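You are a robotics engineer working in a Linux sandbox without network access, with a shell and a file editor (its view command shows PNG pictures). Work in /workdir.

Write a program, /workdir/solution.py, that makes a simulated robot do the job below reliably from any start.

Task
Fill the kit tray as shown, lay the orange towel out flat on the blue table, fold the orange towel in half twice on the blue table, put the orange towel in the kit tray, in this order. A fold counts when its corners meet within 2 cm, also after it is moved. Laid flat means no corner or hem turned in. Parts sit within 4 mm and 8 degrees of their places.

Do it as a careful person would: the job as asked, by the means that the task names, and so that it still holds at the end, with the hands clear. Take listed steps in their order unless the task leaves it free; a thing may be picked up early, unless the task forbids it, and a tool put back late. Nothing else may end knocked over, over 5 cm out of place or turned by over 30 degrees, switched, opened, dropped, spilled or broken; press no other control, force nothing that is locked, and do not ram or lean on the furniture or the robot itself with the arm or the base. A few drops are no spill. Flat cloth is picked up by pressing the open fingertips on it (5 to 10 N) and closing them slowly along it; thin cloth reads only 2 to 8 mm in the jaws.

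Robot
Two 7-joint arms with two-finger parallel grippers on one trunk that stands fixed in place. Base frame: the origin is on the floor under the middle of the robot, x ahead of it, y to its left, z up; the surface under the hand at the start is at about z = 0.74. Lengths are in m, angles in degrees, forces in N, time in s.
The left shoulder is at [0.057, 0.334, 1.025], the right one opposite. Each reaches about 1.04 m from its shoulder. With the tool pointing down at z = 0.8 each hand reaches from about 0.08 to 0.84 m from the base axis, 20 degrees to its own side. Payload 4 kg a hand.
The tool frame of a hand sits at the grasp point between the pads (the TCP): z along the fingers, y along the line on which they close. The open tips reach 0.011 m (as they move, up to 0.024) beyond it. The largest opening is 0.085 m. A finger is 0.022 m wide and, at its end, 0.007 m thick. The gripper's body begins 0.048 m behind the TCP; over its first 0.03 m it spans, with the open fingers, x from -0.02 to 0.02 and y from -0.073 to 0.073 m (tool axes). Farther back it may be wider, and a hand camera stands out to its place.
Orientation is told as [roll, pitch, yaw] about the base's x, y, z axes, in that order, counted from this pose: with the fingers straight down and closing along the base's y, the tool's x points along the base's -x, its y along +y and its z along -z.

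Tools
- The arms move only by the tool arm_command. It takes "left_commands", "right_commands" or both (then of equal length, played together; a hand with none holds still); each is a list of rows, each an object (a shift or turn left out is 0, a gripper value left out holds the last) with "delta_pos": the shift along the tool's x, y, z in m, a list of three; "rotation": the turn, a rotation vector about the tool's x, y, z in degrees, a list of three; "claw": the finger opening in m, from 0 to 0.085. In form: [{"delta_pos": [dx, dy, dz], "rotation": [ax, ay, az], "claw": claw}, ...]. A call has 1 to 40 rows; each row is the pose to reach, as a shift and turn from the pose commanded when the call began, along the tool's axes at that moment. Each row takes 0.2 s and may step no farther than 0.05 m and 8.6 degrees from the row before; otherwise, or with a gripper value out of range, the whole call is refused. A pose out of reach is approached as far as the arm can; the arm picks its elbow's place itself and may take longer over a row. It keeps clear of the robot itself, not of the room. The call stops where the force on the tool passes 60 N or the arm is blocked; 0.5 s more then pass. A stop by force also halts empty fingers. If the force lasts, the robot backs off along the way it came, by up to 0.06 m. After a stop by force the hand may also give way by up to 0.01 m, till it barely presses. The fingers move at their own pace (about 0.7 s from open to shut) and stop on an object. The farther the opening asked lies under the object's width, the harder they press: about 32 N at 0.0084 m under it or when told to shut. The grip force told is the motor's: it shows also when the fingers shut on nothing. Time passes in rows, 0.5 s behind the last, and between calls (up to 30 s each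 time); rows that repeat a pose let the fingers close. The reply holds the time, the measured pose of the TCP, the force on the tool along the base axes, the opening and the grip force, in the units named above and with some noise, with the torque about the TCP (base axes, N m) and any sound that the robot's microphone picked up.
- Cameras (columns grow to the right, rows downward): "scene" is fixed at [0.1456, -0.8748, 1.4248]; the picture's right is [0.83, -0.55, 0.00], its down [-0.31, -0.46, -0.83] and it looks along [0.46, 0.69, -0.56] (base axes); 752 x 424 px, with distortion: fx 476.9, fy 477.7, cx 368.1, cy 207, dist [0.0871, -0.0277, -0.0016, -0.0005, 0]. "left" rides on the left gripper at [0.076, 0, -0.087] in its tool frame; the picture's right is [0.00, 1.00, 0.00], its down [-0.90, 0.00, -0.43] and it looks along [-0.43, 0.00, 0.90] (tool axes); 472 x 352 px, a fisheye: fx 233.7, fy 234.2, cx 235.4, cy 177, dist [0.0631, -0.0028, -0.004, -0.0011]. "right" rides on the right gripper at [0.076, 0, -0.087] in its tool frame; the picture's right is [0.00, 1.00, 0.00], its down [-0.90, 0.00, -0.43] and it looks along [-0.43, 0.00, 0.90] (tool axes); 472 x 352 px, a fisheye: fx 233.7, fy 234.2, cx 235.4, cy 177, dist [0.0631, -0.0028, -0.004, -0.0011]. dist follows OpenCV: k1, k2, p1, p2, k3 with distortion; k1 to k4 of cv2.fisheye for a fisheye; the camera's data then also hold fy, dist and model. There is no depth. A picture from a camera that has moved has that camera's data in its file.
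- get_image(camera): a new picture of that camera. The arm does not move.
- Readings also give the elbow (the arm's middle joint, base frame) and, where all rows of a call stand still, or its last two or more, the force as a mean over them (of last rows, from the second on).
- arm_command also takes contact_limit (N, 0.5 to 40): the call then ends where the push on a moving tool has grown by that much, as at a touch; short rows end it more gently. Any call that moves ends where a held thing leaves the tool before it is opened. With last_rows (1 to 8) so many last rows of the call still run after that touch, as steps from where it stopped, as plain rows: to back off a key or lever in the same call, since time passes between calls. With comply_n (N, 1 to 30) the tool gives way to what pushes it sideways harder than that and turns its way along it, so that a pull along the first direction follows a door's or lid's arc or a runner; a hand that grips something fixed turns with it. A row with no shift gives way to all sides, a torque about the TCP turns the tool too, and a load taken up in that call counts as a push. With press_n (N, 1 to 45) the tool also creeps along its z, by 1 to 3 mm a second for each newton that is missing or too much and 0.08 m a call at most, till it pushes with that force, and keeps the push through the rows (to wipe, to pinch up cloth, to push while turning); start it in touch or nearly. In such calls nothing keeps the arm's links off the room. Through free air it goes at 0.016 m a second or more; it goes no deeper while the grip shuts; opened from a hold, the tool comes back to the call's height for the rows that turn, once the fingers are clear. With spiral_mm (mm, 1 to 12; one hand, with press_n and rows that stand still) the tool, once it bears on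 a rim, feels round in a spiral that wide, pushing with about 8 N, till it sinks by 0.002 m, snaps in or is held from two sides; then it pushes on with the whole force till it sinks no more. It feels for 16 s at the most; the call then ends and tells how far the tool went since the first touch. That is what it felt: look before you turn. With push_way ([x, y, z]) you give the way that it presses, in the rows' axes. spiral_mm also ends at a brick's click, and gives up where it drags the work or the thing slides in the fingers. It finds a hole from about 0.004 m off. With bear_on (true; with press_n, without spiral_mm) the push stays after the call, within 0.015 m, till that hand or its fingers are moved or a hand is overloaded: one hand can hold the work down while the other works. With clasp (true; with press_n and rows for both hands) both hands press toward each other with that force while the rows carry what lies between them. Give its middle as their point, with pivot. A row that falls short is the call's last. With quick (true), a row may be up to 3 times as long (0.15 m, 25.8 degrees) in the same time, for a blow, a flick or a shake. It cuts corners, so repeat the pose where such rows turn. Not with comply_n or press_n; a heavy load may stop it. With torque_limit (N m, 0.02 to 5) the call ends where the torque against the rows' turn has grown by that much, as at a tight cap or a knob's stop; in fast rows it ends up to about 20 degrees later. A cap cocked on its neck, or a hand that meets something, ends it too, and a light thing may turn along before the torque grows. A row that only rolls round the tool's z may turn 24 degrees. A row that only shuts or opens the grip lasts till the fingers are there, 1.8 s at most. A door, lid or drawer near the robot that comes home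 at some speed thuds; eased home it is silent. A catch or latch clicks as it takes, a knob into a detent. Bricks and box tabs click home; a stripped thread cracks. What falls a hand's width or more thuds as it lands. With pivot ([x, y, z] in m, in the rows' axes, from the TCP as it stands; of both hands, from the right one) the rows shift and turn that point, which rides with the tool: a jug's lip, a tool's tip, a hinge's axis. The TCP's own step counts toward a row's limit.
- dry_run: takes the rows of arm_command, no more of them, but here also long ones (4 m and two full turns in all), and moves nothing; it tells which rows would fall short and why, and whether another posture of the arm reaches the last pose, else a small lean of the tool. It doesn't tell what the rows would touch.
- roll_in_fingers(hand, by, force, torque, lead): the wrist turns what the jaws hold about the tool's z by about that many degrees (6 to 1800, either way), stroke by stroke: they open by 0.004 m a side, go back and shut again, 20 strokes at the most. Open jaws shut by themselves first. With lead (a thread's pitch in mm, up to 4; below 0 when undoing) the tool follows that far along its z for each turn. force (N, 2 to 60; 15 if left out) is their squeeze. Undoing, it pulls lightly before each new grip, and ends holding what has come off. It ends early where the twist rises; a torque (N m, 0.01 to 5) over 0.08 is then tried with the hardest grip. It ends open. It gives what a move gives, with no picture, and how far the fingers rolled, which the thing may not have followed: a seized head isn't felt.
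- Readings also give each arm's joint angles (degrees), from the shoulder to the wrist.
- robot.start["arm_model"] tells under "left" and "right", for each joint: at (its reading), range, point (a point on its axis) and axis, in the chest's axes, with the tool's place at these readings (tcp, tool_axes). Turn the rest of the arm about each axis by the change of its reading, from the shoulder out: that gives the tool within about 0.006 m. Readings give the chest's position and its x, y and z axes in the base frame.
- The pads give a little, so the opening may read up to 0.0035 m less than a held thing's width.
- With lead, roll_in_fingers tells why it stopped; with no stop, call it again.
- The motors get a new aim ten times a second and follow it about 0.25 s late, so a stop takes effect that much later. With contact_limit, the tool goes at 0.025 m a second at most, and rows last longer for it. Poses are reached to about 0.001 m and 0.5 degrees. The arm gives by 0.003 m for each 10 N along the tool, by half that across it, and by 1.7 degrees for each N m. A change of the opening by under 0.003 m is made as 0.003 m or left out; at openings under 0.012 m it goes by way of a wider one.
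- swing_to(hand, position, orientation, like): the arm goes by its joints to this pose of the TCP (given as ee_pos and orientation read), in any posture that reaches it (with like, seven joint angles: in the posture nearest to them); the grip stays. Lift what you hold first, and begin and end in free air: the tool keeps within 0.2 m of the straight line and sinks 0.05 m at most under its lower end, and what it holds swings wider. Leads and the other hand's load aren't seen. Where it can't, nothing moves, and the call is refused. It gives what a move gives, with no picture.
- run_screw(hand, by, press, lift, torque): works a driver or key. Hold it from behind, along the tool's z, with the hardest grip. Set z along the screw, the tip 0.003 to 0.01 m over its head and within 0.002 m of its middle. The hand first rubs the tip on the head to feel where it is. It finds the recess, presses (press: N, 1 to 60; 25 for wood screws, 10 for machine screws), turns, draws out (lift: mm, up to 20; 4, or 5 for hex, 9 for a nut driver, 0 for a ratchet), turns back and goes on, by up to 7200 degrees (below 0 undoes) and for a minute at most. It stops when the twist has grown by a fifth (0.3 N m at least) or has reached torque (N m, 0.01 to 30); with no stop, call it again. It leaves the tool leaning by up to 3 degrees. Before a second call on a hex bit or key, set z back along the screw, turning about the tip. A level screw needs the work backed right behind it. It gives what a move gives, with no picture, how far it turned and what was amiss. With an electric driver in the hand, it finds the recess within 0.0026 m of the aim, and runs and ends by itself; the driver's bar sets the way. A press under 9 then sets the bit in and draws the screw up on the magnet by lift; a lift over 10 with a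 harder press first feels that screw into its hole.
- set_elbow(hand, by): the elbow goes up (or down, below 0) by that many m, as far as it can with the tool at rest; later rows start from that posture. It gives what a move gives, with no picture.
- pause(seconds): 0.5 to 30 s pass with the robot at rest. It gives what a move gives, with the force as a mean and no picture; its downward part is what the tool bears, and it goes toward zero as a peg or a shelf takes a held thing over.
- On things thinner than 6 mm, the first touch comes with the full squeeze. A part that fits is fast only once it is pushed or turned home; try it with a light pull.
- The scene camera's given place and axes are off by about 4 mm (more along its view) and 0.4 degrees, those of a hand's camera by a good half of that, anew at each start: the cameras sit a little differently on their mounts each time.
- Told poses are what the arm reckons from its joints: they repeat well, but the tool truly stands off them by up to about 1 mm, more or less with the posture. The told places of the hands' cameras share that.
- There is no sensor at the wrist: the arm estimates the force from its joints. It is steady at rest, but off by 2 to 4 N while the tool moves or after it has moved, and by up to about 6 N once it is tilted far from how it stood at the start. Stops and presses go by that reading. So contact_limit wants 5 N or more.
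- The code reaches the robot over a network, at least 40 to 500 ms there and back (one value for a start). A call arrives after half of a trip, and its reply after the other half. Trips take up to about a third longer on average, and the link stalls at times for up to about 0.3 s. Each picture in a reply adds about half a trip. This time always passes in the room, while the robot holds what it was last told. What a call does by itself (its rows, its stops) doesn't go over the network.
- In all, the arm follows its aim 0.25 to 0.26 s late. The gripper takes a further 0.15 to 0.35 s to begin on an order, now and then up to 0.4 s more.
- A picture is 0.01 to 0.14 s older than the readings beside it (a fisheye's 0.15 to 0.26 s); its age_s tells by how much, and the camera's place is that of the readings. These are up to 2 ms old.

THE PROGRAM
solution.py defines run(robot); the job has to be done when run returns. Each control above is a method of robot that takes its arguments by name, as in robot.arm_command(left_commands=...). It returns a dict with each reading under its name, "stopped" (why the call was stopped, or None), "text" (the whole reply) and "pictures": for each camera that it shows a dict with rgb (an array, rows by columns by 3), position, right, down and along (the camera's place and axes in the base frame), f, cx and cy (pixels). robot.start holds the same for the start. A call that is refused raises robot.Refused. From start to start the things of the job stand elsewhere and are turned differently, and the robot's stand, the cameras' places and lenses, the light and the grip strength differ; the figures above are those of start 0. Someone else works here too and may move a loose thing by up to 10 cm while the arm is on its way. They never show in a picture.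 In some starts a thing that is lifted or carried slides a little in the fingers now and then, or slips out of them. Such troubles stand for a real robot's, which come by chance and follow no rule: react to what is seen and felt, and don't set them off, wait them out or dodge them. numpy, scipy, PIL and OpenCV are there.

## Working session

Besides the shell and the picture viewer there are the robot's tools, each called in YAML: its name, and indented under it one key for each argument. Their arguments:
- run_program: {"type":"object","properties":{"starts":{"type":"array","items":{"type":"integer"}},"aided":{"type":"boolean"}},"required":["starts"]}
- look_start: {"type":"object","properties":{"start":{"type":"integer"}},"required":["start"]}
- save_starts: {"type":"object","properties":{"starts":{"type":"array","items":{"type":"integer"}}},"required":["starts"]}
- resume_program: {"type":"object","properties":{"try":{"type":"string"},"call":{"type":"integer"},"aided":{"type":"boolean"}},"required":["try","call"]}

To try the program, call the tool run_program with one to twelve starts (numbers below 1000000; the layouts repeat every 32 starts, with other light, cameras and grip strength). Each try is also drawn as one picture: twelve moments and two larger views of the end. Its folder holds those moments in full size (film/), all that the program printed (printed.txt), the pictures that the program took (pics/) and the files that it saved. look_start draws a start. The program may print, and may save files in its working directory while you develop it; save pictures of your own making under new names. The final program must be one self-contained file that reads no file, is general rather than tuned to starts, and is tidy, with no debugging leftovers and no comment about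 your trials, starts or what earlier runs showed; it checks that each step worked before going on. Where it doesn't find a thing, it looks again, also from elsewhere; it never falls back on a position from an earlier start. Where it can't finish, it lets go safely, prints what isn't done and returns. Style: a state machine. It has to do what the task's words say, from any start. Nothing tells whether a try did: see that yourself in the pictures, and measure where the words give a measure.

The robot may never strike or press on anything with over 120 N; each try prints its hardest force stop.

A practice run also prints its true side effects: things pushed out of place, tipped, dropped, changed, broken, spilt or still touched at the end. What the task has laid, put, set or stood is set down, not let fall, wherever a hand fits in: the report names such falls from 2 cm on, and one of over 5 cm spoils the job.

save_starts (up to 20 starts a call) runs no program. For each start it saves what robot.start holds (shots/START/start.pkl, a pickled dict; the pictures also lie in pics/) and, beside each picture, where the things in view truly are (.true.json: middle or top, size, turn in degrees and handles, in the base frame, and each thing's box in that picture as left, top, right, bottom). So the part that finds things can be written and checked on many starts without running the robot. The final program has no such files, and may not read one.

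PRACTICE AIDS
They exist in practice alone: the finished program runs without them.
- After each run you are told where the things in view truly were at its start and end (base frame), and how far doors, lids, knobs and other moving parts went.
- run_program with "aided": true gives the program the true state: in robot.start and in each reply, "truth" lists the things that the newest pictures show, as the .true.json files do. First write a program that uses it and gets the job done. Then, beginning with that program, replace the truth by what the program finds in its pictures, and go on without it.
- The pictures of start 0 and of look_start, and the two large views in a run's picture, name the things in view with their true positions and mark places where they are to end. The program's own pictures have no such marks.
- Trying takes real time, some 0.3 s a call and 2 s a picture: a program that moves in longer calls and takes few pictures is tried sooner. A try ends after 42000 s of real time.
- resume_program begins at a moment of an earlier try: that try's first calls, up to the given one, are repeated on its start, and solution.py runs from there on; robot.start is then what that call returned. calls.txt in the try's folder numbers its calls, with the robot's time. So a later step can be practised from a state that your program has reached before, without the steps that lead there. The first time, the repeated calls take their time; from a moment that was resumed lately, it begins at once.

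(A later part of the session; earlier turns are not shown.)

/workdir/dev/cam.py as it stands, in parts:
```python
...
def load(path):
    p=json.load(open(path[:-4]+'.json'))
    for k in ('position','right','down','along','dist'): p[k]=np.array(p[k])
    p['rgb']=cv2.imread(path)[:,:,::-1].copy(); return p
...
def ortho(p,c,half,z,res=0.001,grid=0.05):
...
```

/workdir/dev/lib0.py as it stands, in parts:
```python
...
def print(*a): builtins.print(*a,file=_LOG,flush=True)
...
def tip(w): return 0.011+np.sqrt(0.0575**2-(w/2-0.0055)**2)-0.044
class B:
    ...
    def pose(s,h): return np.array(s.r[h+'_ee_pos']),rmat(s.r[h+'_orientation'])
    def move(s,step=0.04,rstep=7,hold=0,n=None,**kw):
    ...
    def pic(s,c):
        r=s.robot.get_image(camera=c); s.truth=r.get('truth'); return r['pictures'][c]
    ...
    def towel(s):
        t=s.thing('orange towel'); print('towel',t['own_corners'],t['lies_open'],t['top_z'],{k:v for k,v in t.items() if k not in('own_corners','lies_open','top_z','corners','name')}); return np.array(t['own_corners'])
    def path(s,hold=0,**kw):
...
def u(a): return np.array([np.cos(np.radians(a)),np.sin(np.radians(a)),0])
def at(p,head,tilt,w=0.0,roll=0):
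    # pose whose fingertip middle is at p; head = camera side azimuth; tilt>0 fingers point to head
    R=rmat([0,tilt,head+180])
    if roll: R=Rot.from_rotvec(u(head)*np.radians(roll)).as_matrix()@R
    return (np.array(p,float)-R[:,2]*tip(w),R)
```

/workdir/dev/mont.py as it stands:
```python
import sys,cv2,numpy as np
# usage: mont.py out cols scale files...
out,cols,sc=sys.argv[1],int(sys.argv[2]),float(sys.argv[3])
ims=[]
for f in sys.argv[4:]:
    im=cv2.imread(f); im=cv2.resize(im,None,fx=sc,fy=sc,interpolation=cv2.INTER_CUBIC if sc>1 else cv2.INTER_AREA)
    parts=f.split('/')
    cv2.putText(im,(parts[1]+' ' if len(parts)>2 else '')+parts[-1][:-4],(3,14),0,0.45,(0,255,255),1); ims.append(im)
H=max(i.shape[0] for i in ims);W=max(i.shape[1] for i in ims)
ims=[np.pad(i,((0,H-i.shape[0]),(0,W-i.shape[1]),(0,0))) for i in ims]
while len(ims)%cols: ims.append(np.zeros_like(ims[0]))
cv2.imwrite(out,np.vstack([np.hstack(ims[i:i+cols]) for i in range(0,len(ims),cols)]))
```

View /workdir/view/a.png

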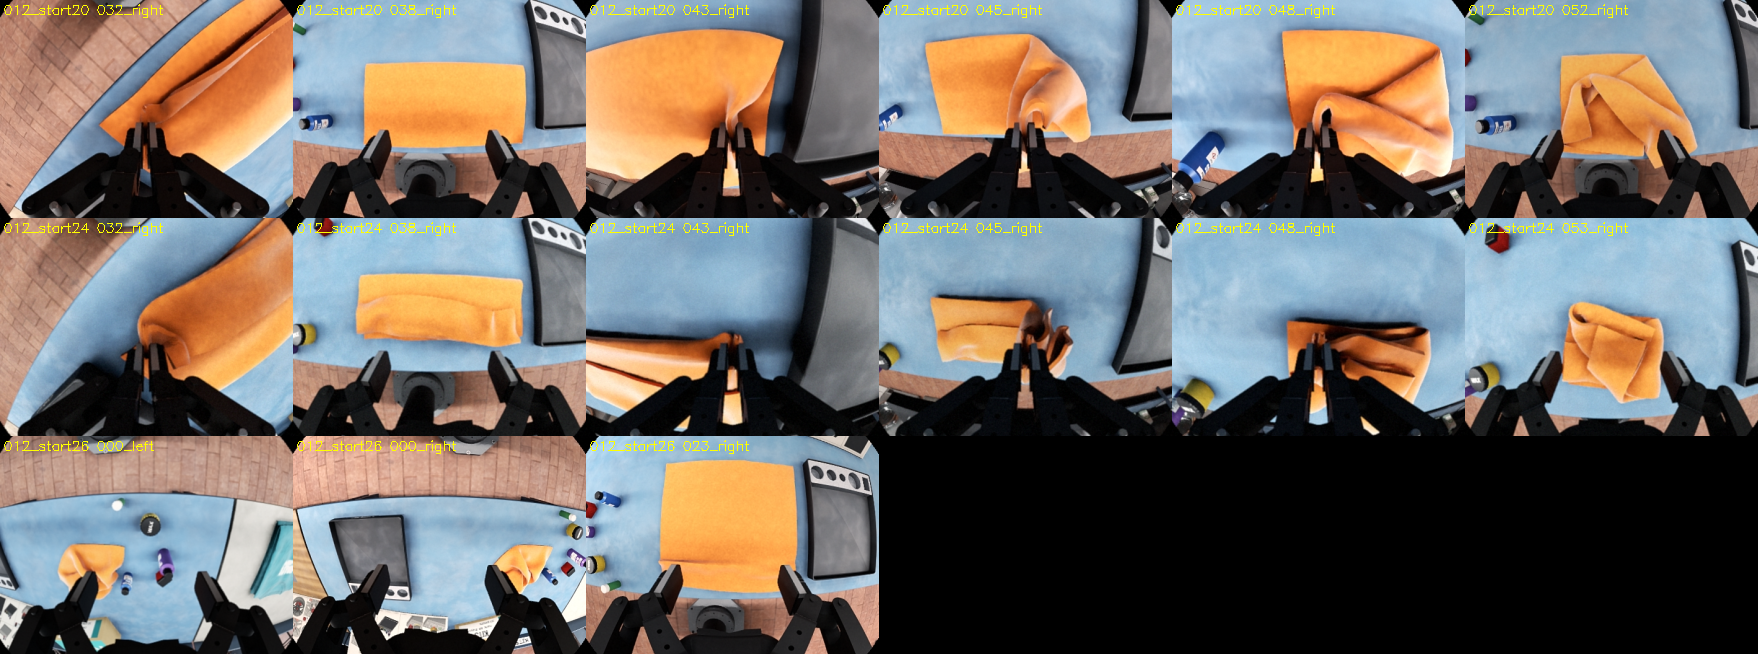

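```bash
cd /workdir && grep -A8 "^T " runs/012_start20/log.txt | cut -c1-140; tail -9 runs/012_start26/log.txt | cut -c1-300; grep -n "" runs/012_start20/calls.txt | sed -n 26,31p;  python3 dev/mont.py view/a.png 3 1.2 runs/012_start20/pics/0{31_left,38_right,43_right}.png
```

```text
T 76.4
towel [[0.439, 0.057, 0.758], [0.444, -0.274, 0.763], [0.44, -0.281, 0.748], [0.44, 0.061, 0.743]] 0.5 0.763 {'centre': [0.52, -0.112, 0.746
78.4 l [0.3987, 0.4993, 0.9793] [-0.1, 20.0, -179.8] F [1.5, -2.2, 2.3] w 0.0599 0.2 q [-31, 3, 6, 120, -18, 41, 48]  
78.4 r [0.5215, -0.266, 0.8198] [0.0, 0.2, 179.8] F [0.0, 1.0, 0.6] w 0.0551 0.1 q [3, 37, -7, 100, 6, 42, -14]  
79.5 r [0.5215, -0.2645, 0.7704] [0.1, 0.2, 179.8] F [-0.2, 1.3, 1.4] w 0.0551 0.1 q [4, 43, -6, 102, 7, 36, -14]  
83.8 r [0.524, -0.2637, 0.7712] [-0.2, 0.0, -179.8] F [1.5, 2.5, 7.6] w 0.0063 27.2 q [4, 43, -6, 101, 7, 36, -14]  
86.7 r [0.5186, -0.1201, 0.8844] [0.2, 0.0, 179.8] F [-0.1, -0.4, -1.2] w 0.0044 45.1 q [20, 36, -6, 88, 5, 57, -28]  
towel [[0.44, 0.041, 0.758], [0.454, -0.147, 0.857], [0.414, -0.223, 0.742], [0.441, 0.044, 0.743]] 0.37 0.878 {'centre': [0.515, -0.096, 0.
89.6 r [0.5198, 0.0245, 0.789] [0.1, 0.0, 179.8] F [-0.8, -0.2, 2.0] w 0.0044 44.7 q [35, 52, -5, 75, 5, 54, -41]  
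60.5 r [0.8078, -0.2801, 0.8404] [-0.1, 21.9, -135.7] F [-1.1, -1.3, 1.8] w 0.0502 0.0 q [-12, 64, -26, 47, 9, 56, 43]  
62.5 l [0.816, 0.0485, 0.769] [0.0, 22.2, 134.3] F [1.0, 1.5, -0.2] w 0.0505 0.0 q [12, 74, -15, 34, 4, 54, 29]  
62.5 r [0.8102, -0.2811, 0.7692] [-0.1, 22.0, -135.7] F [0.6, -0.2, 3.0] w 0.0502 0.0 q [-12, 69, -26, 49, 10, 50, 44]  
71.0 l [0.8195, 0.0416, 0.7681] [0.4, 23.0, 134.1] F [-0.2, -3.7, 7.2] w 0.0026 38.1 q [13, 75, -16, 32, 4, 54, 30]  
71.0 r [0.8113, -0.2764, 0.7695] [-0.2, 22.6, -135.9] F [-1.4, 3.5, 7.1] w 0.0053 6.9 q [-12, 69, -26, 49, 9, 49, 44]  
towel [[0.824, 0.04, 0.744], [0.818, -0.272, 0.742], [0.494, -0.278, 0.746], [0.504, 0.064, 0.743]] 0.99 0.756 {'centre': [0.671, -0.111, 0.743]}
72.5 l [0.7788, 0.0505, 0.8233] [-0.3, 17.4, 118.8] F [1.9, 1.1, -0.7] w 0.0026 37.4 q [12, 70, -18, 31, 6, 67, 43] stopped in row 4 (right hand): the held thing left the tool; the commanded pose is now the measured one ['stopped in row 4 (right hand): the held thing left the tool; the commanded pos
72.5 r [0.7725, -0.2778, 0.8284] [0.0, 17.7, -120.5] F [0.5, -2.5, 2.3] w 0.0 30.7 q [-12, 64, -29, 47, 12, 63, 56] stopped in row 4 (right hand): the held thing left the tool; the commanded pose is now the measured one ['stopped in row 4 (right hand): the held thing left the tool; the commanded pos
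towel [[0.781, 0.05, 0.799], [0.848, -0.234, 0.743], [0.509, -0.282, 0.747], [0.489, 0.063, 0.743]] 0.94 0.811 {'centre': [0.666, -0.094, 0.746]}
26:26 71.0 s arm_command
27:27 76.4 s arm_command
28:28 76.5 s get_image
29:29 78.4 s arm_command
30:30 79.5 s arm_command
31:31 83.8 s arm_command
```

View /workdir/view/a.png

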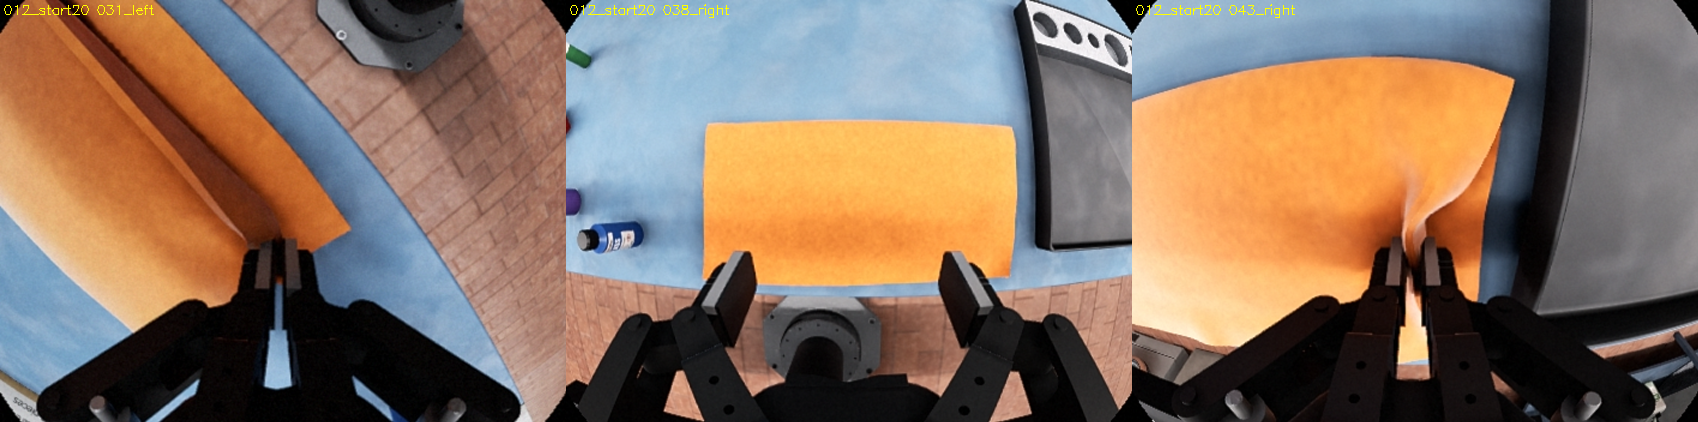

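```bash
cd /workdir
cat > dev/e7.py <<'EOF'
H=('left','right')
def rp(tipout,dang,roll,w,hand):
    # pose from the outer finger's pad edge point (on the table); dang inward azimuth
    head=dang+90 if hand=='left' else dang-90
    R=at([0,0,0],head,0,w,roll=-roll if hand=='left' else roll)[1]
    inw=R[:,1]*np.sign(R[:,1]@u(dang))
    assert roll==0 or inw[2]>0
    return (tipout+[0,0,0.007*np.sin(np.radians(roll))]+inw*w/2-R[:,2]*tip(w),R,w)
def run(robot):
    b=B(robot); b.pic('scene'); c=b.towel()
    E={'left':(c[3]+[XO,0,0],-90),'right':(c[2]+[XO,0,0],90)}
    def P(h,f,z=0.74):
        e,da=E[h]; W,gap,r0,r1,share=V[h]; w=W*(1-f)
        q=e+(-gap+share*W*f)*u(da); q[2]=z
        return rp(q,da,r0+(r1-r0)*f,w,h)
    b.move(**{h:P(h,0,0.8) for h in H})
    b.move(**{h:P(h,0,0.746) for h in H},step=0.02)
    b.move(left=(None,None),right=(None,None),press_n=PR,push_way=[0,0,1],n=6)
    for f in (0.33,0.66,1.0):
        b.move(**{h:P(h,f) for h in H},press_n=PR,n=4); b.pic('left'); b.pic('right')
    b.move(**{h:(b.pose(h)[0]+[0,0,0.05]+0.02*u(E[h][1]),None) for h in H},step=0.015)
    b.pic('left'); b.pic('right'); c=b.towel()
    print('RES',V,'L z',c[[0,3],2],b.r['left_width'],'R z',c[[1,2],2],b.r['right_width'])
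EOF
sed -i "s/roll=-roll if hand=='left' else roll)\[1\]/roll=-roll if hand=='left' else roll)[1]/" dev/e7.py
(cat dev/lib0.py dev/e7.py; echo "XO=0.025;PR=10;V={'left':(0.055,0.007,9,9,0.5),'right':(0.065,0.007,6,20,0.5)}") > solution.py; python3 -c "
exec(open('solution.py').read())
rp(np.zeros(3),-90,10,0.05,'left');rp(np.zeros(3),90,10,0.05,'right')"; rm -f log.txt
```

```text
(no output)
```

resume_program:
  try: "012_start20"
  call: 28
  aided: true

```text
start 20: the program ran to its end; ended at 92 s after 16 calls; force stops 0; side effects: kit towel is still touched; picture: runs/013_start20/film.png
truly, at the start (base frame, m): gloss bottle middle [0.525, 0.296, 0.798], turned 134.0 degrees; rain repellent bottle middle [0.483, 0.167, 0.783], turned -44.0 degrees; scent vial middle [0.743, 0.309, 0.773], turned 57.0 degrees; wax pot middle [0.52, 0.467, 0.764], turned 48.0 degrees; applicator block middle [0.644, 0.341, 0.766], turned 132.0 degrees; orange towel middle [0.712, 0.057, 0.759], its own corners [[0.752, 0.111, 0.743], [0.792, -0.021, 0.744], [0.706, -0.078, 0.754], [0.628, 0.207, 0.743]], 35% lying open; blue table top [0.794, -0.11, 0.74], turned -90.0 degrees; kit tray top [0.595, -0.445, 0.744], turned -90.0 degrees
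truly, at the end (base frame, m): gloss bottle middle [0.525, 0.296, 0.798], turned 134.0 degrees; rain repellent bottle middle [0.483, 0.167, 0.783], turned -44.0 degrees; scent vial middle [0.743, 0.309, 0.773], turned 57.0 degrees; wax pot middle [0.52, 0.467, 0.764], turned 48.0 degrees; applicator block middle [0.644, 0.341, 0.766], turned 132.0 degrees; orange towel middle [0.514, -0.099, 0.758], its own corners [[0.441, 0.028, 0.806], [0.454, -0.244, 0.816], [0.446, -0.239, 0.801], [0.441, 0.027, 0.784]], 43% lying open; blue table top [0.794, -0.11, 0.74], turned -90.0 degrees; kit tray top [0.595, -0.445, 0.744], turned -90.0 degrees; kit tray middle [0.63, -0.445, 0.756], turned -90.0 degrees
```

```bash
cd /workdir; R=$(ls -d runs/* | tail -1); python3 dev/mont.py view/a.png 4 0.8 $(ls $R/pics/*left.png | tail -4) $(ls $R/pics/*right.png | tail -4); tail -n +4 $R/log.txt | sed 's/ q .*//' | cut -c1-190
```

```text
81.9 l [0.4649, 0.043, 0.7709] [8.9, 0.2, -179.9] F [-0.2, -2.4, 1.9] w 0.0551 0.1
81.9 r [0.4653, -0.2578, 0.7687] [-6.0, 0.0, -179.8] F [-0.5, 1.1, -1.2] w 0.0651 0.0
83.7 l [0.465, 0.0421, 0.7645] [8.6, 0.1, -179.9] F [-2.4, 0.0, 10.5] w 0.0555 2.5
83.7 r [0.4653, -0.2565, 0.761] [-5.7, 0.1, -179.8] F [-1.6, -1.2, 9.6] w 0.0659 3.1
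85.1 l [0.4662, 0.0428, 0.7665] [9.4, 0.1, -179.9] F [-1.4, -2.5, 7.5] w 0.0366 1.6
85.1 r [0.4661, -0.2614, 0.7665] [-10.1, 0.0, 179.8] F [-0.4, -3.3, 9.0] w 0.0429 3.7
86.9 l [0.4658, 0.0405, 0.767] [9.5, 0.3, 179.7] F [1.3, -6.1, 10.1] w 0.0192 4.2
86.9 r [0.4654, -0.2616, 0.7675] [-15.6, 0.2, -179.9] F [1.2, -3.4, 9.2] w 0.0218 3.3
89.2 l [0.4652, 0.0403, 0.7677] [10.0, 0.2, 179.9] F [-1.3, -11.4, 13.4] w 0.0111 40.9
89.2 r [0.4654, -0.258, 0.7661] [-21.1, 0.0, -179.9] F [1.9, 6.0, 10.8] w 0.0078 20.5
91.6 l [0.4638, 0.0274, 0.8081] [8.7, -0.5, -179.7] F [-0.6, -0.5, -0.9] w 0.0085 29.8
91.6 r [0.4632, -0.2411, 0.8094] [-20.4, -0.4, 179.9] F [0.8, -2.2, -3.2] w 0.0063 15.2
towel [[0.441, 0.028, 0.806], [0.454, -0.244, 0.816], [0.446, -0.239, 0.801], [0.441, 0.027, 0.784]] 0.43 0.816 {'centre': [0.514, -0.099, 0.758]}
RES {'left': (0.055, 0.007, 9, 9, 0.5), 'right': (0.065, 0.007, 6, 20, 0.5)} L z [0.806 0.784] 0.0085 R z [0.816 0.801] 0.0063
```

View /workdir/view/a.png

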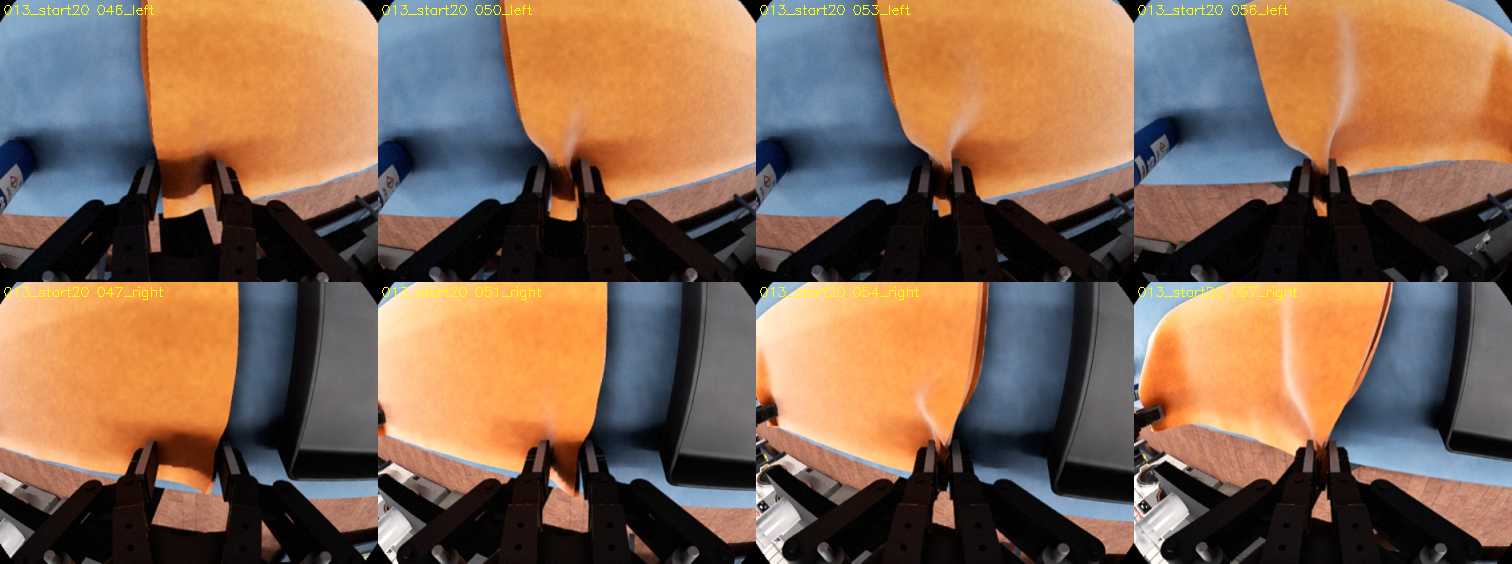

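```bash
cd /workdir
cat > dev/e8.py <<'EOF'
def gp(p,head,roll,tilt,w):
    # p: middle between pad tips; lifted so that lowest edge is at p.z
    q=np.array(p,float); q[2]+=abs(np.sin(np.radians(roll)))*(w/2+0.007)+abs(np.sin(np.radians(tilt)))*0.011
    return at(q,head,tilt,w,roll=roll)
def run(robot):
    b=B(robot); b.pic('scene'); c=b.towel()
    H=list(V); W=0.055; gap=0.007; RO=9
    if 'left' not in H: b.move(left=([0.4,0.5,0.98],[0,20,180]))
    z=lambda p,v:np.array([p[0],p[1],v])
    A={h:c[2]+[V[h][0],W/2-gap,0] for h in H}; E={h:c[3]+[V[h][0],-SHORT,0] for h in H}
    b.move(right=gp(z(A['right'],0.8),0,RO,V['right'][1],W)+(W,))
    b.move(**{h:gp(z(A[h],0.8),0,RO,V[h][1],W)+(W,) for h in H})
    b.move(**{h:gp(z(A[h],0.743),0,RO,V[h][1],W) for h in H},step=0.02)
    b.move(**{h:(None,None) for h in H},press_n=10,n=4)
    b.move(**{h:gp(z(A[h],0.74),0,RO,V[h][1],0)+(0.0,) for h in H},press_n=10,n=6,hold=1)
    b.pic('right'); b.towel()
    rows={h:[] for h in H};N=20
    for h in H:
        for i in range(1,N+1):
            t=i/N; k=(1-np.cos(np.pi*t))/2*0.5+0.5*t
            p=A[h]+(E[h]-A[h])*k; p[2]=0.747+(ZEND-0.747)*t+PEAK*np.sin(np.pi*t); rows[h].append(gp(p,0,RO+(REND-RO)*t,V[h][1],0))
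    b.path(**{h:rows[h][:N//2] for h in H}); b.towel(); b.pic('right'); b.pic('scene')
    b.path(**{h:rows[h][N//2:] for h in H}); b.towel(); b.pic('right')
    b.move(**{h:(None,None,0.07) for h in H}); b.towel()
    b.move(**{h:(b.pose(h)[0]+[0,0.04,0.07],None) for h in H},step=0.02)
    b.move(left=([0.4,0.5,0.98],[0,20,180]))
    b.move(right=(c[3]+[0.03,-0.08,0.14],[0,25,180],0.085))
    c=b.towel();b.pic('right')
    print('RES fold2',np.round((c[:3]-c[3])*1000).tolist())
EOF
(cat dev/lib0.py dev/e8.py; echo "V={'right':(0.07,0)};SHORT=0.04;ZEND=0.765;PEAK=0.10;REND=-25") > solution.py
```

```text
(no output)
```

resume_program:
  try: "012_start20"
  call: 28
  aided: true

```text
start 20: the program ran to its end; ended at 99 s after 18 calls; force stops 0; side effects: none; picture: runs/014_start20/film.png
truly, at the start (base frame, m): gloss bottle middle [0.525, 0.296, 0.798], turned 134.0 degrees; rain repellent bottle middle [0.483, 0.167, 0.783], turned -44.0 degrees; scent vial middle [0.743, 0.309, 0.773], turned 57.0 degrees; wax pot middle [0.52, 0.467, 0.764], turned 48.0 degrees; applicator block middle [0.644, 0.341, 0.766], turned 132.0 degrees; orange towel middle [0.712, 0.057, 0.759], its own corners [[0.752, 0.111, 0.743], [0.792, -0.021, 0.744], [0.706, -0.078, 0.754], [0.628, 0.207, 0.743]], 35% lying open; blue table top [0.794, -0.11, 0.74], turned -90.0 degrees; kit tray top [0.595, -0.445, 0.744], turned -90.0 degrees
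truly, at the end (base frame, m): gloss bottle middle [0.525, 0.296, 0.798], turned 134.0 degrees; rain repellent bottle middle [0.483, 0.167, 0.783], turned -44.0 degrees; scent vial middle [0.743, 0.309, 0.773], turned 57.0 degrees; wax pot middle [0.52, 0.467, 0.764], turned 48.0 degrees; applicator block middle [0.644, 0.341, 0.766], turned 132.0 degrees; orange towel middle [0.519, -0.027, 0.752], its own corners [[0.436, 0.042, 0.751], [0.445, 0.077, 0.743], [0.441, 0.055, 0.761], [0.439, 0.045, 0.743]], 28% lying open; blue table top [0.794, -0.11, 0.74], turned -90.0 degrees; kit tray top [0.595, -0.445, 0.744], turned -90.0 degrees
```

```bash
cd /workdir && (cat dev/lib0.py dev/e8.py; echo "V={'right':(0.148,-3),'left':(0.022,28)};SHORT=0.04;ZEND=0.765;PEAK=0.10;REND=-25") > solution.py
```

```text
(no output)
```

resume_program:
  try: "012_start20"
  call: 28
  aided: true

```text
start 20: the program ran to its end; ended at 104 s after 17 calls; force stops 0; side effects: none; picture: runs/015_start20/film.png
truly, at the start (base frame, m): gloss bottle middle [0.525, 0.296, 0.798], turned 134.0 degrees; rain repellent bottle middle [0.483, 0.167, 0.783], turned -44.0 degrees; scent vial middle [0.743, 0.309, 0.773], turned 57.0 degrees; wax pot middle [0.52, 0.467, 0.764], turned 48.0 degrees; applicator block middle [0.644, 0.341, 0.766], turned 132.0 degrees; orange towel middle [0.712, 0.057, 0.759], its own corners [[0.752, 0.111, 0.743], [0.792, -0.021, 0.744], [0.706, -0.078, 0.754], [0.628, 0.207, 0.743]], 35% lying open; blue table top [0.794, -0.11, 0.74], turned -90.0 degrees; kit tray top [0.595, -0.445, 0.744], turned -90.0 degrees
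truly, at the end (base frame, m): gloss bottle middle [0.525, 0.296, 0.798], turned 134.0 degrees; rain repellent bottle middle [0.483, 0.167, 0.783], turned -44.0 degrees; scent vial middle [0.743, 0.309, 0.773], turned 57.0 degrees; wax pot middle [0.52, 0.467, 0.764], turned 48.0 degrees; applicator block middle [0.644, 0.341, 0.766], turned 132.0 degrees; orange towel middle [0.521, -0.029, 0.752], its own corners [[0.435, 0.037, 0.752], [0.442, 0.074, 0.743], [0.44, 0.037, 0.763], [0.437, 0.04, 0.743]], 28% lying open; blue table top [0.794, -0.11, 0.74], turned -90.0 degrees; kit tray top [0.595, -0.445, 0.744], turned -90.0 degrees
```

```bash
cd /workdir; python3 dev/mont.py view/a.png 4 0.8 $(for R in $(ls -d runs/* | tail -2); do ls $R/pics/*right.png | tail -4; done); for R in $(ls -d runs/* | tail -2); do grep -E "RES|reach|stopped" $R/log.txt | cut -c1-250;  grep -B2 -m2 towel $R/log.txt | tail -3| cut -c1-120; done
```

```text
RES fold2 [[-3.0, -3.0, 8.0], [6.0, 32.0, 0.0], [2.0, 10.0, 18.0]]
84.3 r [0.5103, -0.2641, 0.7639] [-8.6, 0.1, 179.7] F [-1.4, -1.2, 9.4] w 0.0559 2.5 q [-6, 43, -13, 105, 1, 32, -4]  
86.6 r [0.5121, -0.2619, 0.7682] [-10.0, 0.6, -179.4] F [-1.7, 0.3, 13.2] w 0.0092 44.5 q [-8, 43, -15, 105, 0, 32, -2] 
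towel [[0.436, 0.04, 0.758], [0.457, -0.285, 0.775], [0.456, -0.287, 0.765], [0.437, 0.043, 0.743]] 0.47 0.775 {'centre'
97.3 l [0.4505, 0.0374, 0.806] [27.8, 25.3, -167.7] F [1.8, -1.8, 0.8] w 0.0699 0.1 q [60, 40, 34, 135, 37, -35, -85]  ['right hand out of reach, approached as far as the arm can: row 1 (row 1: joint 4 at its end (1 is at the shoulder); short by 0.01
97.3 r [0.5897, 0.0298, 0.7909] [25.2, -2.5, 178.9] F [-1.0, 0.3, 1.0] w 0.0707 0.0 q [42, 85, 6, 4, 12, 110, -39]  ['right hand out of reach, approached as far as the arm can: row 1 (row 1: joint 4 at its end (1 is at the shoulder); short by 0.016 m
RES fold2 [[-2.0, -3.0, 9.0], [5.0, 34.0, 0.0], [3.0, -3.0, 20.0]]
88.2 l [0.4561, -0.2621, 0.7694] [-10.4, 28.0, 175.5] F [0.4, -2.3, 8.0] w 0.0044 44.7 q [70, 70, 3, 43, 29, 66, -78]  
88.2 r [0.5895, -0.261, 0.7693] [-10.2, -2.9, -179.1] F [-3.2, 0.8, 14.5] w 0.0096 43.0 q [-7, 51, -15, 84, 2, 48, -3]  
towel [[0.435, 0.036, 0.758], [0.477, -0.263, 0.775], [0.444, -0.261, 0.755], [0.437, 0.04, 0.743]] 0.45 0.775 {'centre'
```

View /workdir/view/a.png

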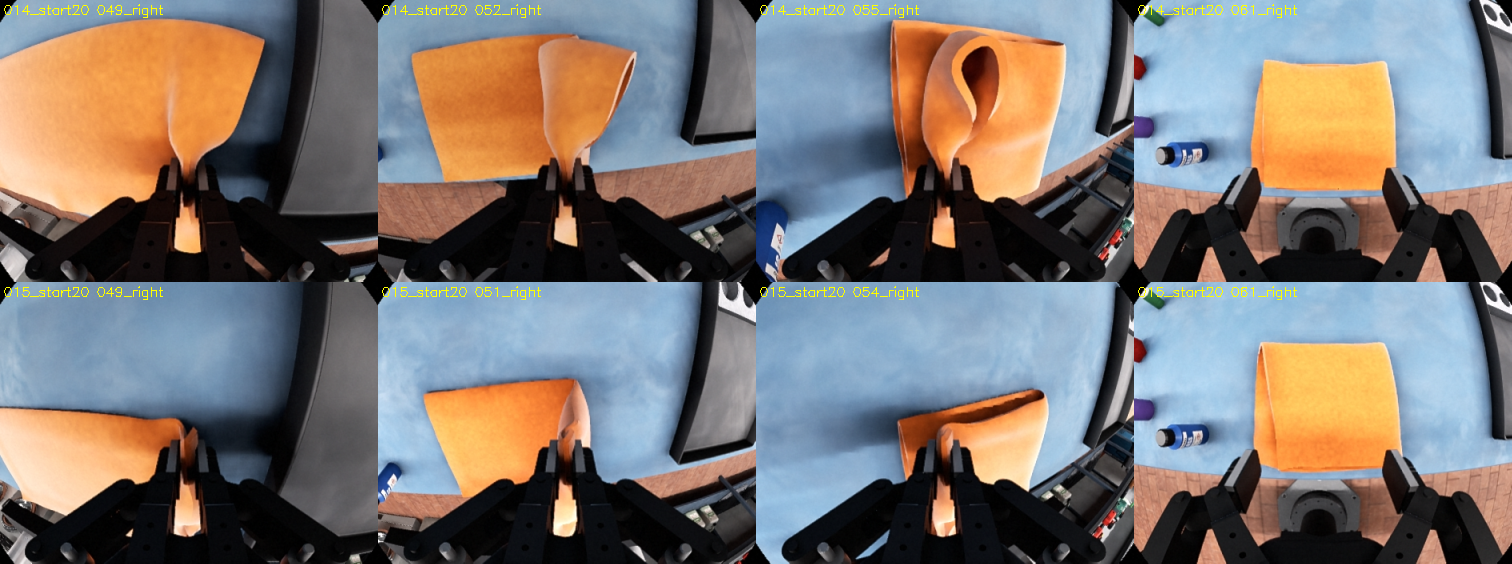

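```bash
cd /workdir
cat > dev/e9.py <<'EOF'
def gp(p,head,roll,tilt,w):
    q=np.array(p,float); q[2]+=abs(np.sin(np.radians(roll)))*(w/2+0.007)+abs(np.sin(np.radians(tilt)))*0.011
    return at(q,head,tilt,w,roll=roll)
def run(robot):
    b=B(robot); b.pic('scene'); c=b.towel()
    z=lambda p,v:np.array([p[0],p[1],v])
    A=np.array([0.439+XO,SP-0.007+W/2,0]); E=np.array([0.545-0.085+XO,-0.445-0.065,0])
    b.move(right=gp(z(A,0.8),0,RO,0,W)+(W,))
    b.move(right=gp(z(A,0.745),0,RO,0,W),step=0.02)
    b.move(right=(None,None),press_n=8,n=4); b.pic('right')
    b.move(right=gp(z(A,0.74),0,RO,0,0)+(0.0,),press_n=8,n=6,hold=1)
    b.pic('right'); b.towel()
    b.move(right=gp(z(A+[0,-0.05,0],ZC),0,RC,0,0),step=0.02); b.pic('right'); b.towel()
    b.move(right=gp(z(E+[0,0.04,0],ZC),0,RC,0,0),step=0.02); b.pic('right'); b.towel()
    b.move(right=gp(z(E,0.752),0,RO,0,0),step=0.015); b.pic('right'); b.towel()
    b.move(right=(None,None,0.05)); b.towel()
    b.move(right=(b.pose('right')[0]+[0,0,0.08],None),step=0.02)
    b.move(right=([0.5,-0.445,0.89],[0,25,180],0.085))
    c=b.towel();b.pic('right')
    print('RES',np.round((c[:3]-c[3])*1000).tolist())
EOF
python3 -c "
import sys; sys.path.insert(0,'dev')
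from cam import *
p=load('runs/014_start20/pics/061_right.png')
im,f=ortho(p,[0.52,-0.03],0.13,0.753,res=0.0005)
h=cv2.cvtColor(im,cv2.COLOR_BGR2HSV); m=(h[...,0]<25)&(h[...,1]>110)
print(0.1-np.where(m[260,30:])[0].max()*0.0005-0.015)
"
(cat dev/lib0.py dev/e9.py; echo "XO=0.075;SP=-0.116;W=0.055;RO=15;RC=30;ZC=0.81") > solution.py
```

```text
-0.113
```

resume_program:
  try: "014_start20"
  call: 46
  aided: true

```text
start 20: the program ran to its end; ended at 122 s after 17 calls; force stops 0; side effects: none; picture: runs/016_start20/film.png
truly, at the start (base frame, m): gloss bottle middle [0.525, 0.296, 0.798], turned 134.0 degrees; rain repellent bottle middle [0.483, 0.167, 0.783], turned -44.0 degrees; scent vial middle [0.743, 0.309, 0.773], turned 57.0 degrees; wax pot middle [0.52, 0.467, 0.764], turned 48.0 degrees; applicator block middle [0.644, 0.341, 0.766], turned 132.0 degrees; orange towel middle [0.712, 0.057, 0.759], its own corners [[0.752, 0.111, 0.743], [0.792, -0.021, 0.744], [0.706, -0.078, 0.754], [0.628, 0.207, 0.743]], 35% lying open; blue table top [0.794, -0.11, 0.74], turned -90.0 degrees; kit tray top [0.595, -0.445, 0.744], turned -90.0 degrees
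truly, at the end (base frame, m): gloss bottle middle [0.525, 0.296, 0.798], turned 134.0 degrees; rain repellent bottle middle [0.483, 0.167, 0.783], turned -44.0 degrees; scent vial middle [0.743, 0.309, 0.773], turned 57.0 degrees; wax pot middle [0.52, 0.467, 0.764], turned 48.0 degrees; applicator block middle [0.644, 0.341, 0.766], turned 132.0 degrees; orange towel middle [0.542, -0.457, 0.761], its own corners [[0.477, -0.393, 0.785], [0.473, -0.361, 0.778], [0.485, -0.384, 0.8], [0.474, -0.371, 0.777]], 23% lying open; blue table top [0.794, -0.11, 0.74], turned -90.0 degrees; kit tray top [0.595, -0.445, 0.744], turned -90.0 degrees; kit tray middle [0.63, -0.445, 0.756], turned -90.0 degrees
```

```bash
cd /workdir; R=$(ls -d runs/* | tail -1); python3 dev/mont.py view/a.png 3 0.8 $(ls $R/pics/*right.png | tail -6); tail -n +4 $R/log.txt | sed 's/ q .*//' | cut -c1-110
```

```text
103.7 r [0.5144, -0.0985, 0.7675] [-14.7, 0.0, 179.6] F [-0.4, -2.7, 7.4] w 0.0555 1.7
106.3 r [0.517, -0.098, 0.7738] [-16.4, 0.5, -179.6] F [0.7, 4.8, 12.8] w 0.0144 42.4
towel [[0.435, 0.021, 0.751], [0.445, 0.056, 0.743], [0.44, 0.034, 0.761], [0.438, 0.024, 0.743]] 0.24 0.79 {'
108.9 r [0.5112, -0.1597, 0.8268] [-28.8, -0.5, 179.9] F [1.4, 0.8, -2.1] w 0.0126 33.8
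towel [[0.423, -0.061, 0.75], [0.429, -0.024, 0.743], [0.426, -0.047, 0.761], [0.425, -0.058, 0.743]] 0.22 0.8
113.1 r [0.5344, -0.4828, 0.833] [-30.1, 0.0, -180.0] F [0.9, 0.2, -2.0] w 0.0126 34.5
towel [[0.472, -0.366, 0.789], [0.473, -0.336, 0.777], [0.479, -0.356, 0.8], [0.472, -0.346, 0.778]] 0.21 0.84
114.9 r [0.5369, -0.5137, 0.7826] [-16.0, 0.3, -180.0] F [1.2, 2.8, 9.9] w 0.0129 36.3
towel [[0.477, -0.391, 0.785], [0.474, -0.358, 0.778], [0.485, -0.382, 0.799], [0.474, -0.369, 0.777]] 0.22 0.
117.9 r [0.538, -0.5137, 0.7857] [-17.6, 0.6, -180.0] F [0.1, 0.3, -0.8] w 0.0503 0.1
towel [[0.477, -0.393, 0.785], [0.473, -0.361, 0.778], [0.485, -0.384, 0.8], [0.474, -0.371, 0.777]] 0.23 0.80
120.0 r [0.5361, -0.5127, 0.8576] [-15.1, -0.1, -179.9] F [0.0, -0.1, -0.1] w 0.0503 0.1
121.6 r [0.4994, -0.4454, 0.8903] [0.0, 25.2, 179.8] F [0.2, -0.5, -1.1] w 0.0851 0.1
towel [[0.477, -0.393, 0.785], [0.473, -0.361, 0.778], [0.485, -0.384, 0.8], [0.474, -0.371, 0.777]] 0.23 0.8 
RES [[3.0, -22.0, 8.0], [-1.0, 10.0, 1.0], [11.0, -13.0, 23.0]]
```

View /workdir/view/a.png

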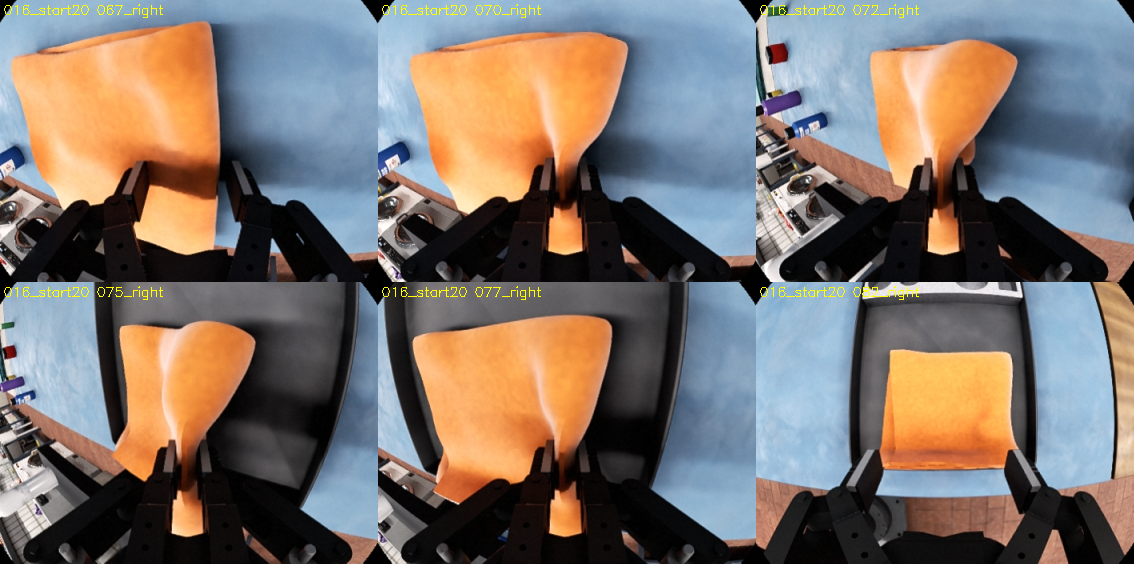

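```bash
cd /workdir
cat > dev/e10.py <<'EOF'
def gp(p,head,roll,tilt,w):
    q=np.array(p,float); q[2]+=abs(np.sin(np.radians(roll)))*(w/2+0.007)+abs(np.sin(np.radians(tilt)))*0.011
    return at(q,head,tilt,w,roll=roll)
def run(robot):
    b=B(robot); b.pic('scene'); c=b.towel()
    z=lambda p,v:np.array([p[0],p[1],v])
    A=np.array([0.439+XO,0.080-W/2,0]); E=np.array([0.595-0.085+XO,-0.445+0.05,0])
    b.move(right=gp(z(A,0.8),0,RO,0,W)+(W,))
    b.move(right=gp(z(A,0.745),0,RO,0,W),step=0.02)
    b.move(right=(None,None),press_n=8,n=4); b.pic('right')
    b.move(right=gp(z(A,0.74),0,RO-6,0,0)+(0.0,),press_n=8,n=8,hold=1)
    b.pic('right'); b.towel()
    b.move(right=gp(z(A+[0,-0.1,0],0.93),0,0,0,0),step=0.02); b.pic('right'); b.pic('scene'); b.towel()
    b.move(right=gp(z(E+[0,-0.14,0],0.93),0,0,0,0),step=0.02,hold=3);  b.towel()
    b.move(right=gp(z(E+[0,-0.13,0],0.885),0,0,0,0),step=0.015);b.pic('right');b.pic('scene')
    b.move(right=gp(z(E,0.752),0,RO-6,0,0),step=0.015); b.pic('right'); b.towel()
    b.move(right=(None,None,0.075)); b.towel()
    b.move(right=(b.pose('right')[0]+[0,0,0.08],None),step=0.02)
    b.move(right=([0.55,-0.445,0.89],[0,25,180],0.085))
    c=b.towel();b.pic('right')
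    print('RES',np.round((c[:3]-c[3])*1000).tolist())
EOF
(cat dev/lib0.py dev/e10.py; echo "XO=0.07;W=0.08;RO=-12") > solution.py
```

```text
(no output)
```

resume_program:
  try: "014_start20"
  call: 46
  aided: true

```text
start 20: the program ran to its end; ended at 128 s after 20 calls; force stops 0; side effects: none; picture: runs/017_start20/film.png
truly, at the start (base frame, m): gloss bottle middle [0.525, 0.296, 0.798], turned 134.0 degrees; rain repellent bottle middle [0.483, 0.167, 0.783], turned -44.0 degrees; scent vial middle [0.743, 0.309, 0.773], turned 57.0 degrees; wax pot middle [0.52, 0.467, 0.764], turned 48.0 degrees; applicator block middle [0.644, 0.341, 0.766], turned 132.0 degrees; orange towel middle [0.712, 0.057, 0.759], its own corners [[0.752, 0.111, 0.743], [0.792, -0.021, 0.744], [0.706, -0.078, 0.754], [0.628, 0.207, 0.743]], 35% lying open; blue table top [0.794, -0.11, 0.74], turned -90.0 degrees; kit tray top [0.595, -0.445, 0.744], turned -90.0 degrees
truly, at the end (base frame, m): gloss bottle middle [0.525, 0.296, 0.798], turned 134.0 degrees; rain repellent bottle middle [0.483, 0.167, 0.783], turned -44.0 degrees; scent vial middle [0.743, 0.309, 0.773], turned 57.0 degrees; wax pot middle [0.52, 0.467, 0.764], turned 48.0 degrees; applicator block middle [0.644, 0.341, 0.766], turned 132.0 degrees; orange towel middle [0.585, -0.443, 0.759], its own corners [[0.514, -0.368, 0.752], [0.523, -0.339, 0.747], [0.513, -0.36, 0.765], [0.517, -0.365, 0.747]], 25% lying open; blue table top [0.794, -0.11, 0.74], turned -90.0 degrees; kit tray top [0.595, -0.445, 0.744], turned -90.0 degrees; kit tray middle [0.63, -0.445, 0.756], turned -90.0 degrees
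```

```bash
cd /workdir && (cat dev/lib0.py dev/e10.py; echo "XO=0.035;W=0.08;RO=-12") > solution.py
```

```text
(no output)
```

resume_program:
  try: "014_start20"
  call: 46
  aided: true

```text
start 20: the program ran to its end; ended at 127 s after 20 calls; force stops 0; side effects: none; picture: runs/018_start20/film.png
truly, at the start (base frame, m): gloss bottle middle [0.525, 0.296, 0.798], turned 134.0 degrees; rain repellent bottle middle [0.483, 0.167, 0.783], turned -44.0 degrees; scent vial middle [0.743, 0.309, 0.773], turned 57.0 degrees; wax pot middle [0.52, 0.467, 0.764], turned 48.0 degrees; applicator block middle [0.644, 0.341, 0.766], turned 132.0 degrees; orange towel middle [0.712, 0.057, 0.759], its own corners [[0.752, 0.111, 0.743], [0.792, -0.021, 0.744], [0.706, -0.078, 0.754], [0.628, 0.207, 0.743]], 35% lying open; blue table top [0.794, -0.11, 0.74], turned -90.0 degrees; kit tray top [0.595, -0.445, 0.744], turned -90.0 degrees
truly, at the end (base frame, m): gloss bottle middle [0.525, 0.296, 0.798], turned 134.0 degrees; rain repellent bottle middle [0.483, 0.167, 0.783], turned -44.0 degrees; scent vial middle [0.743, 0.309, 0.773], turned 57.0 degrees; wax pot middle [0.52, 0.467, 0.764], turned 48.0 degrees; applicator block middle [0.644, 0.341, 0.766], turned 132.0 degrees; orange towel middle [0.574, -0.447, 0.759], its own corners [[0.514, -0.359, 0.751], [0.532, -0.334, 0.747], [0.519, -0.353, 0.766], [0.52, -0.359, 0.747]], 26% lying open; blue table top [0.794, -0.11, 0.74], turned -90.0 degrees; kit tray top [0.595, -0.445, 0.744], turned -90.0 degrees; kit tray middle [0.63, -0.445, 0.756], turned -90.0 degrees
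```

```bash
cd /workdir; python3 dev/mont.py view/a.png 6 0.62 $(for R in $(ls -d runs/* | tail -2); do ls $R/pics/*right.png | tail -6; done); for R in $(ls -d runs/* | tail -2); do grep -E "RES|reach|stopped" $R/log.txt | cut -c1-250;  grep -B1 towel $R/log.txt | sed -n '3,7p;12,13p'| cut -c1-105; done
```

```text
RES [[-3.0, -3.0, 5.0], [6.0, 26.0, 0.0], [-4.0, 5.0, 18.0]]
105.9 r [0.5106, 0.0463, 0.7696] [18.9, 0.3, 179.4] F [0.6, -0.2, 9.9] w 0.0155 44.8 q [46, 64, -1, 54, 1
towel [[0.444, 0.067, 0.761], [0.467, 0.084, 0.743], [0.448, 0.061, 0.795], [0.451, 0.072, 0.743]] 0.23 0
109.6 r [0.5091, -0.0599, 0.9472] [-0.2, -0.4, -179.9] F [-0.4, 0.9, -0.8] w 0.0133 34.8 q [26, 34, -9, 7
towel [[0.449, -0.035, 0.945], [0.467, -0.016, 0.928], [0.442, -0.053, 0.971], [0.465, -0.014, 0.921]] 0.
116.2 r [0.5815, -0.5352, 0.9531] [-0.1, 0.1, -180.0] F [-0.9, 1.7, 0.0] w 0.0133 35.4 q [-24, 38, -4, 69
124.2 r [0.581, -0.3893, 0.7811] [18.6, 0.2, 180.0] F [-0.5, 2.0, 0.2] w 0.0755 0.1 q [10, 48, 9, 90, 17,
towel [[0.514, -0.368, 0.752], [0.523, -0.339, 0.747], [0.513, -0.36, 0.765], [0.517, -0.365, 0.747]] 0.2
RES [[-6.0, 0.0, 4.0], [12.0, 25.0, 0.0], [-1.0, 6.0, 19.0]]
106.0 r [0.4754, 0.0457, 0.7699] [18.8, 0.2, 179.9] F [-1.2, -0.3, 13.1] w 0.0189 30.2 q [48, 60, -1, 62,
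towel [[0.446, 0.057, 0.761], [0.451, 0.055, 0.747], [0.447, 0.046, 0.801], [0.447, 0.053, 0.743]] 0.24 0
109.8 r [0.4732, -0.061, 0.9462] [-0.6, -0.2, 179.9] F [-0.5, 1.4, -1.7] w 0.0144 34.4 q [27, 30, -9, 86,
towel [[0.444, -0.048, 0.94], [0.448, -0.047, 0.927], [0.444, -0.072, 0.975], [0.444, -0.047, 0.92]] 0.11
116.1 r [0.5457, -0.5342, 0.9548] [0.0, 0.2, 179.9] F [-0.6, 2.9, -0.3] w 0.0144 35.0 q [-24, 34, -2, 77,
123.9 r [0.5453, -0.3893, 0.7821] [19.2, 0.2, -180.0] F [-1.2, 2.4, 0.5] w 0.0747 0.1 q [12, 45, 12, 98, 
towel [[0.514, -0.36, 0.751], [0.519, -0.357, 0.755], [0.513, -0.362, 0.79], [0.52, -0.36, 0.747]] 0.25 0
```

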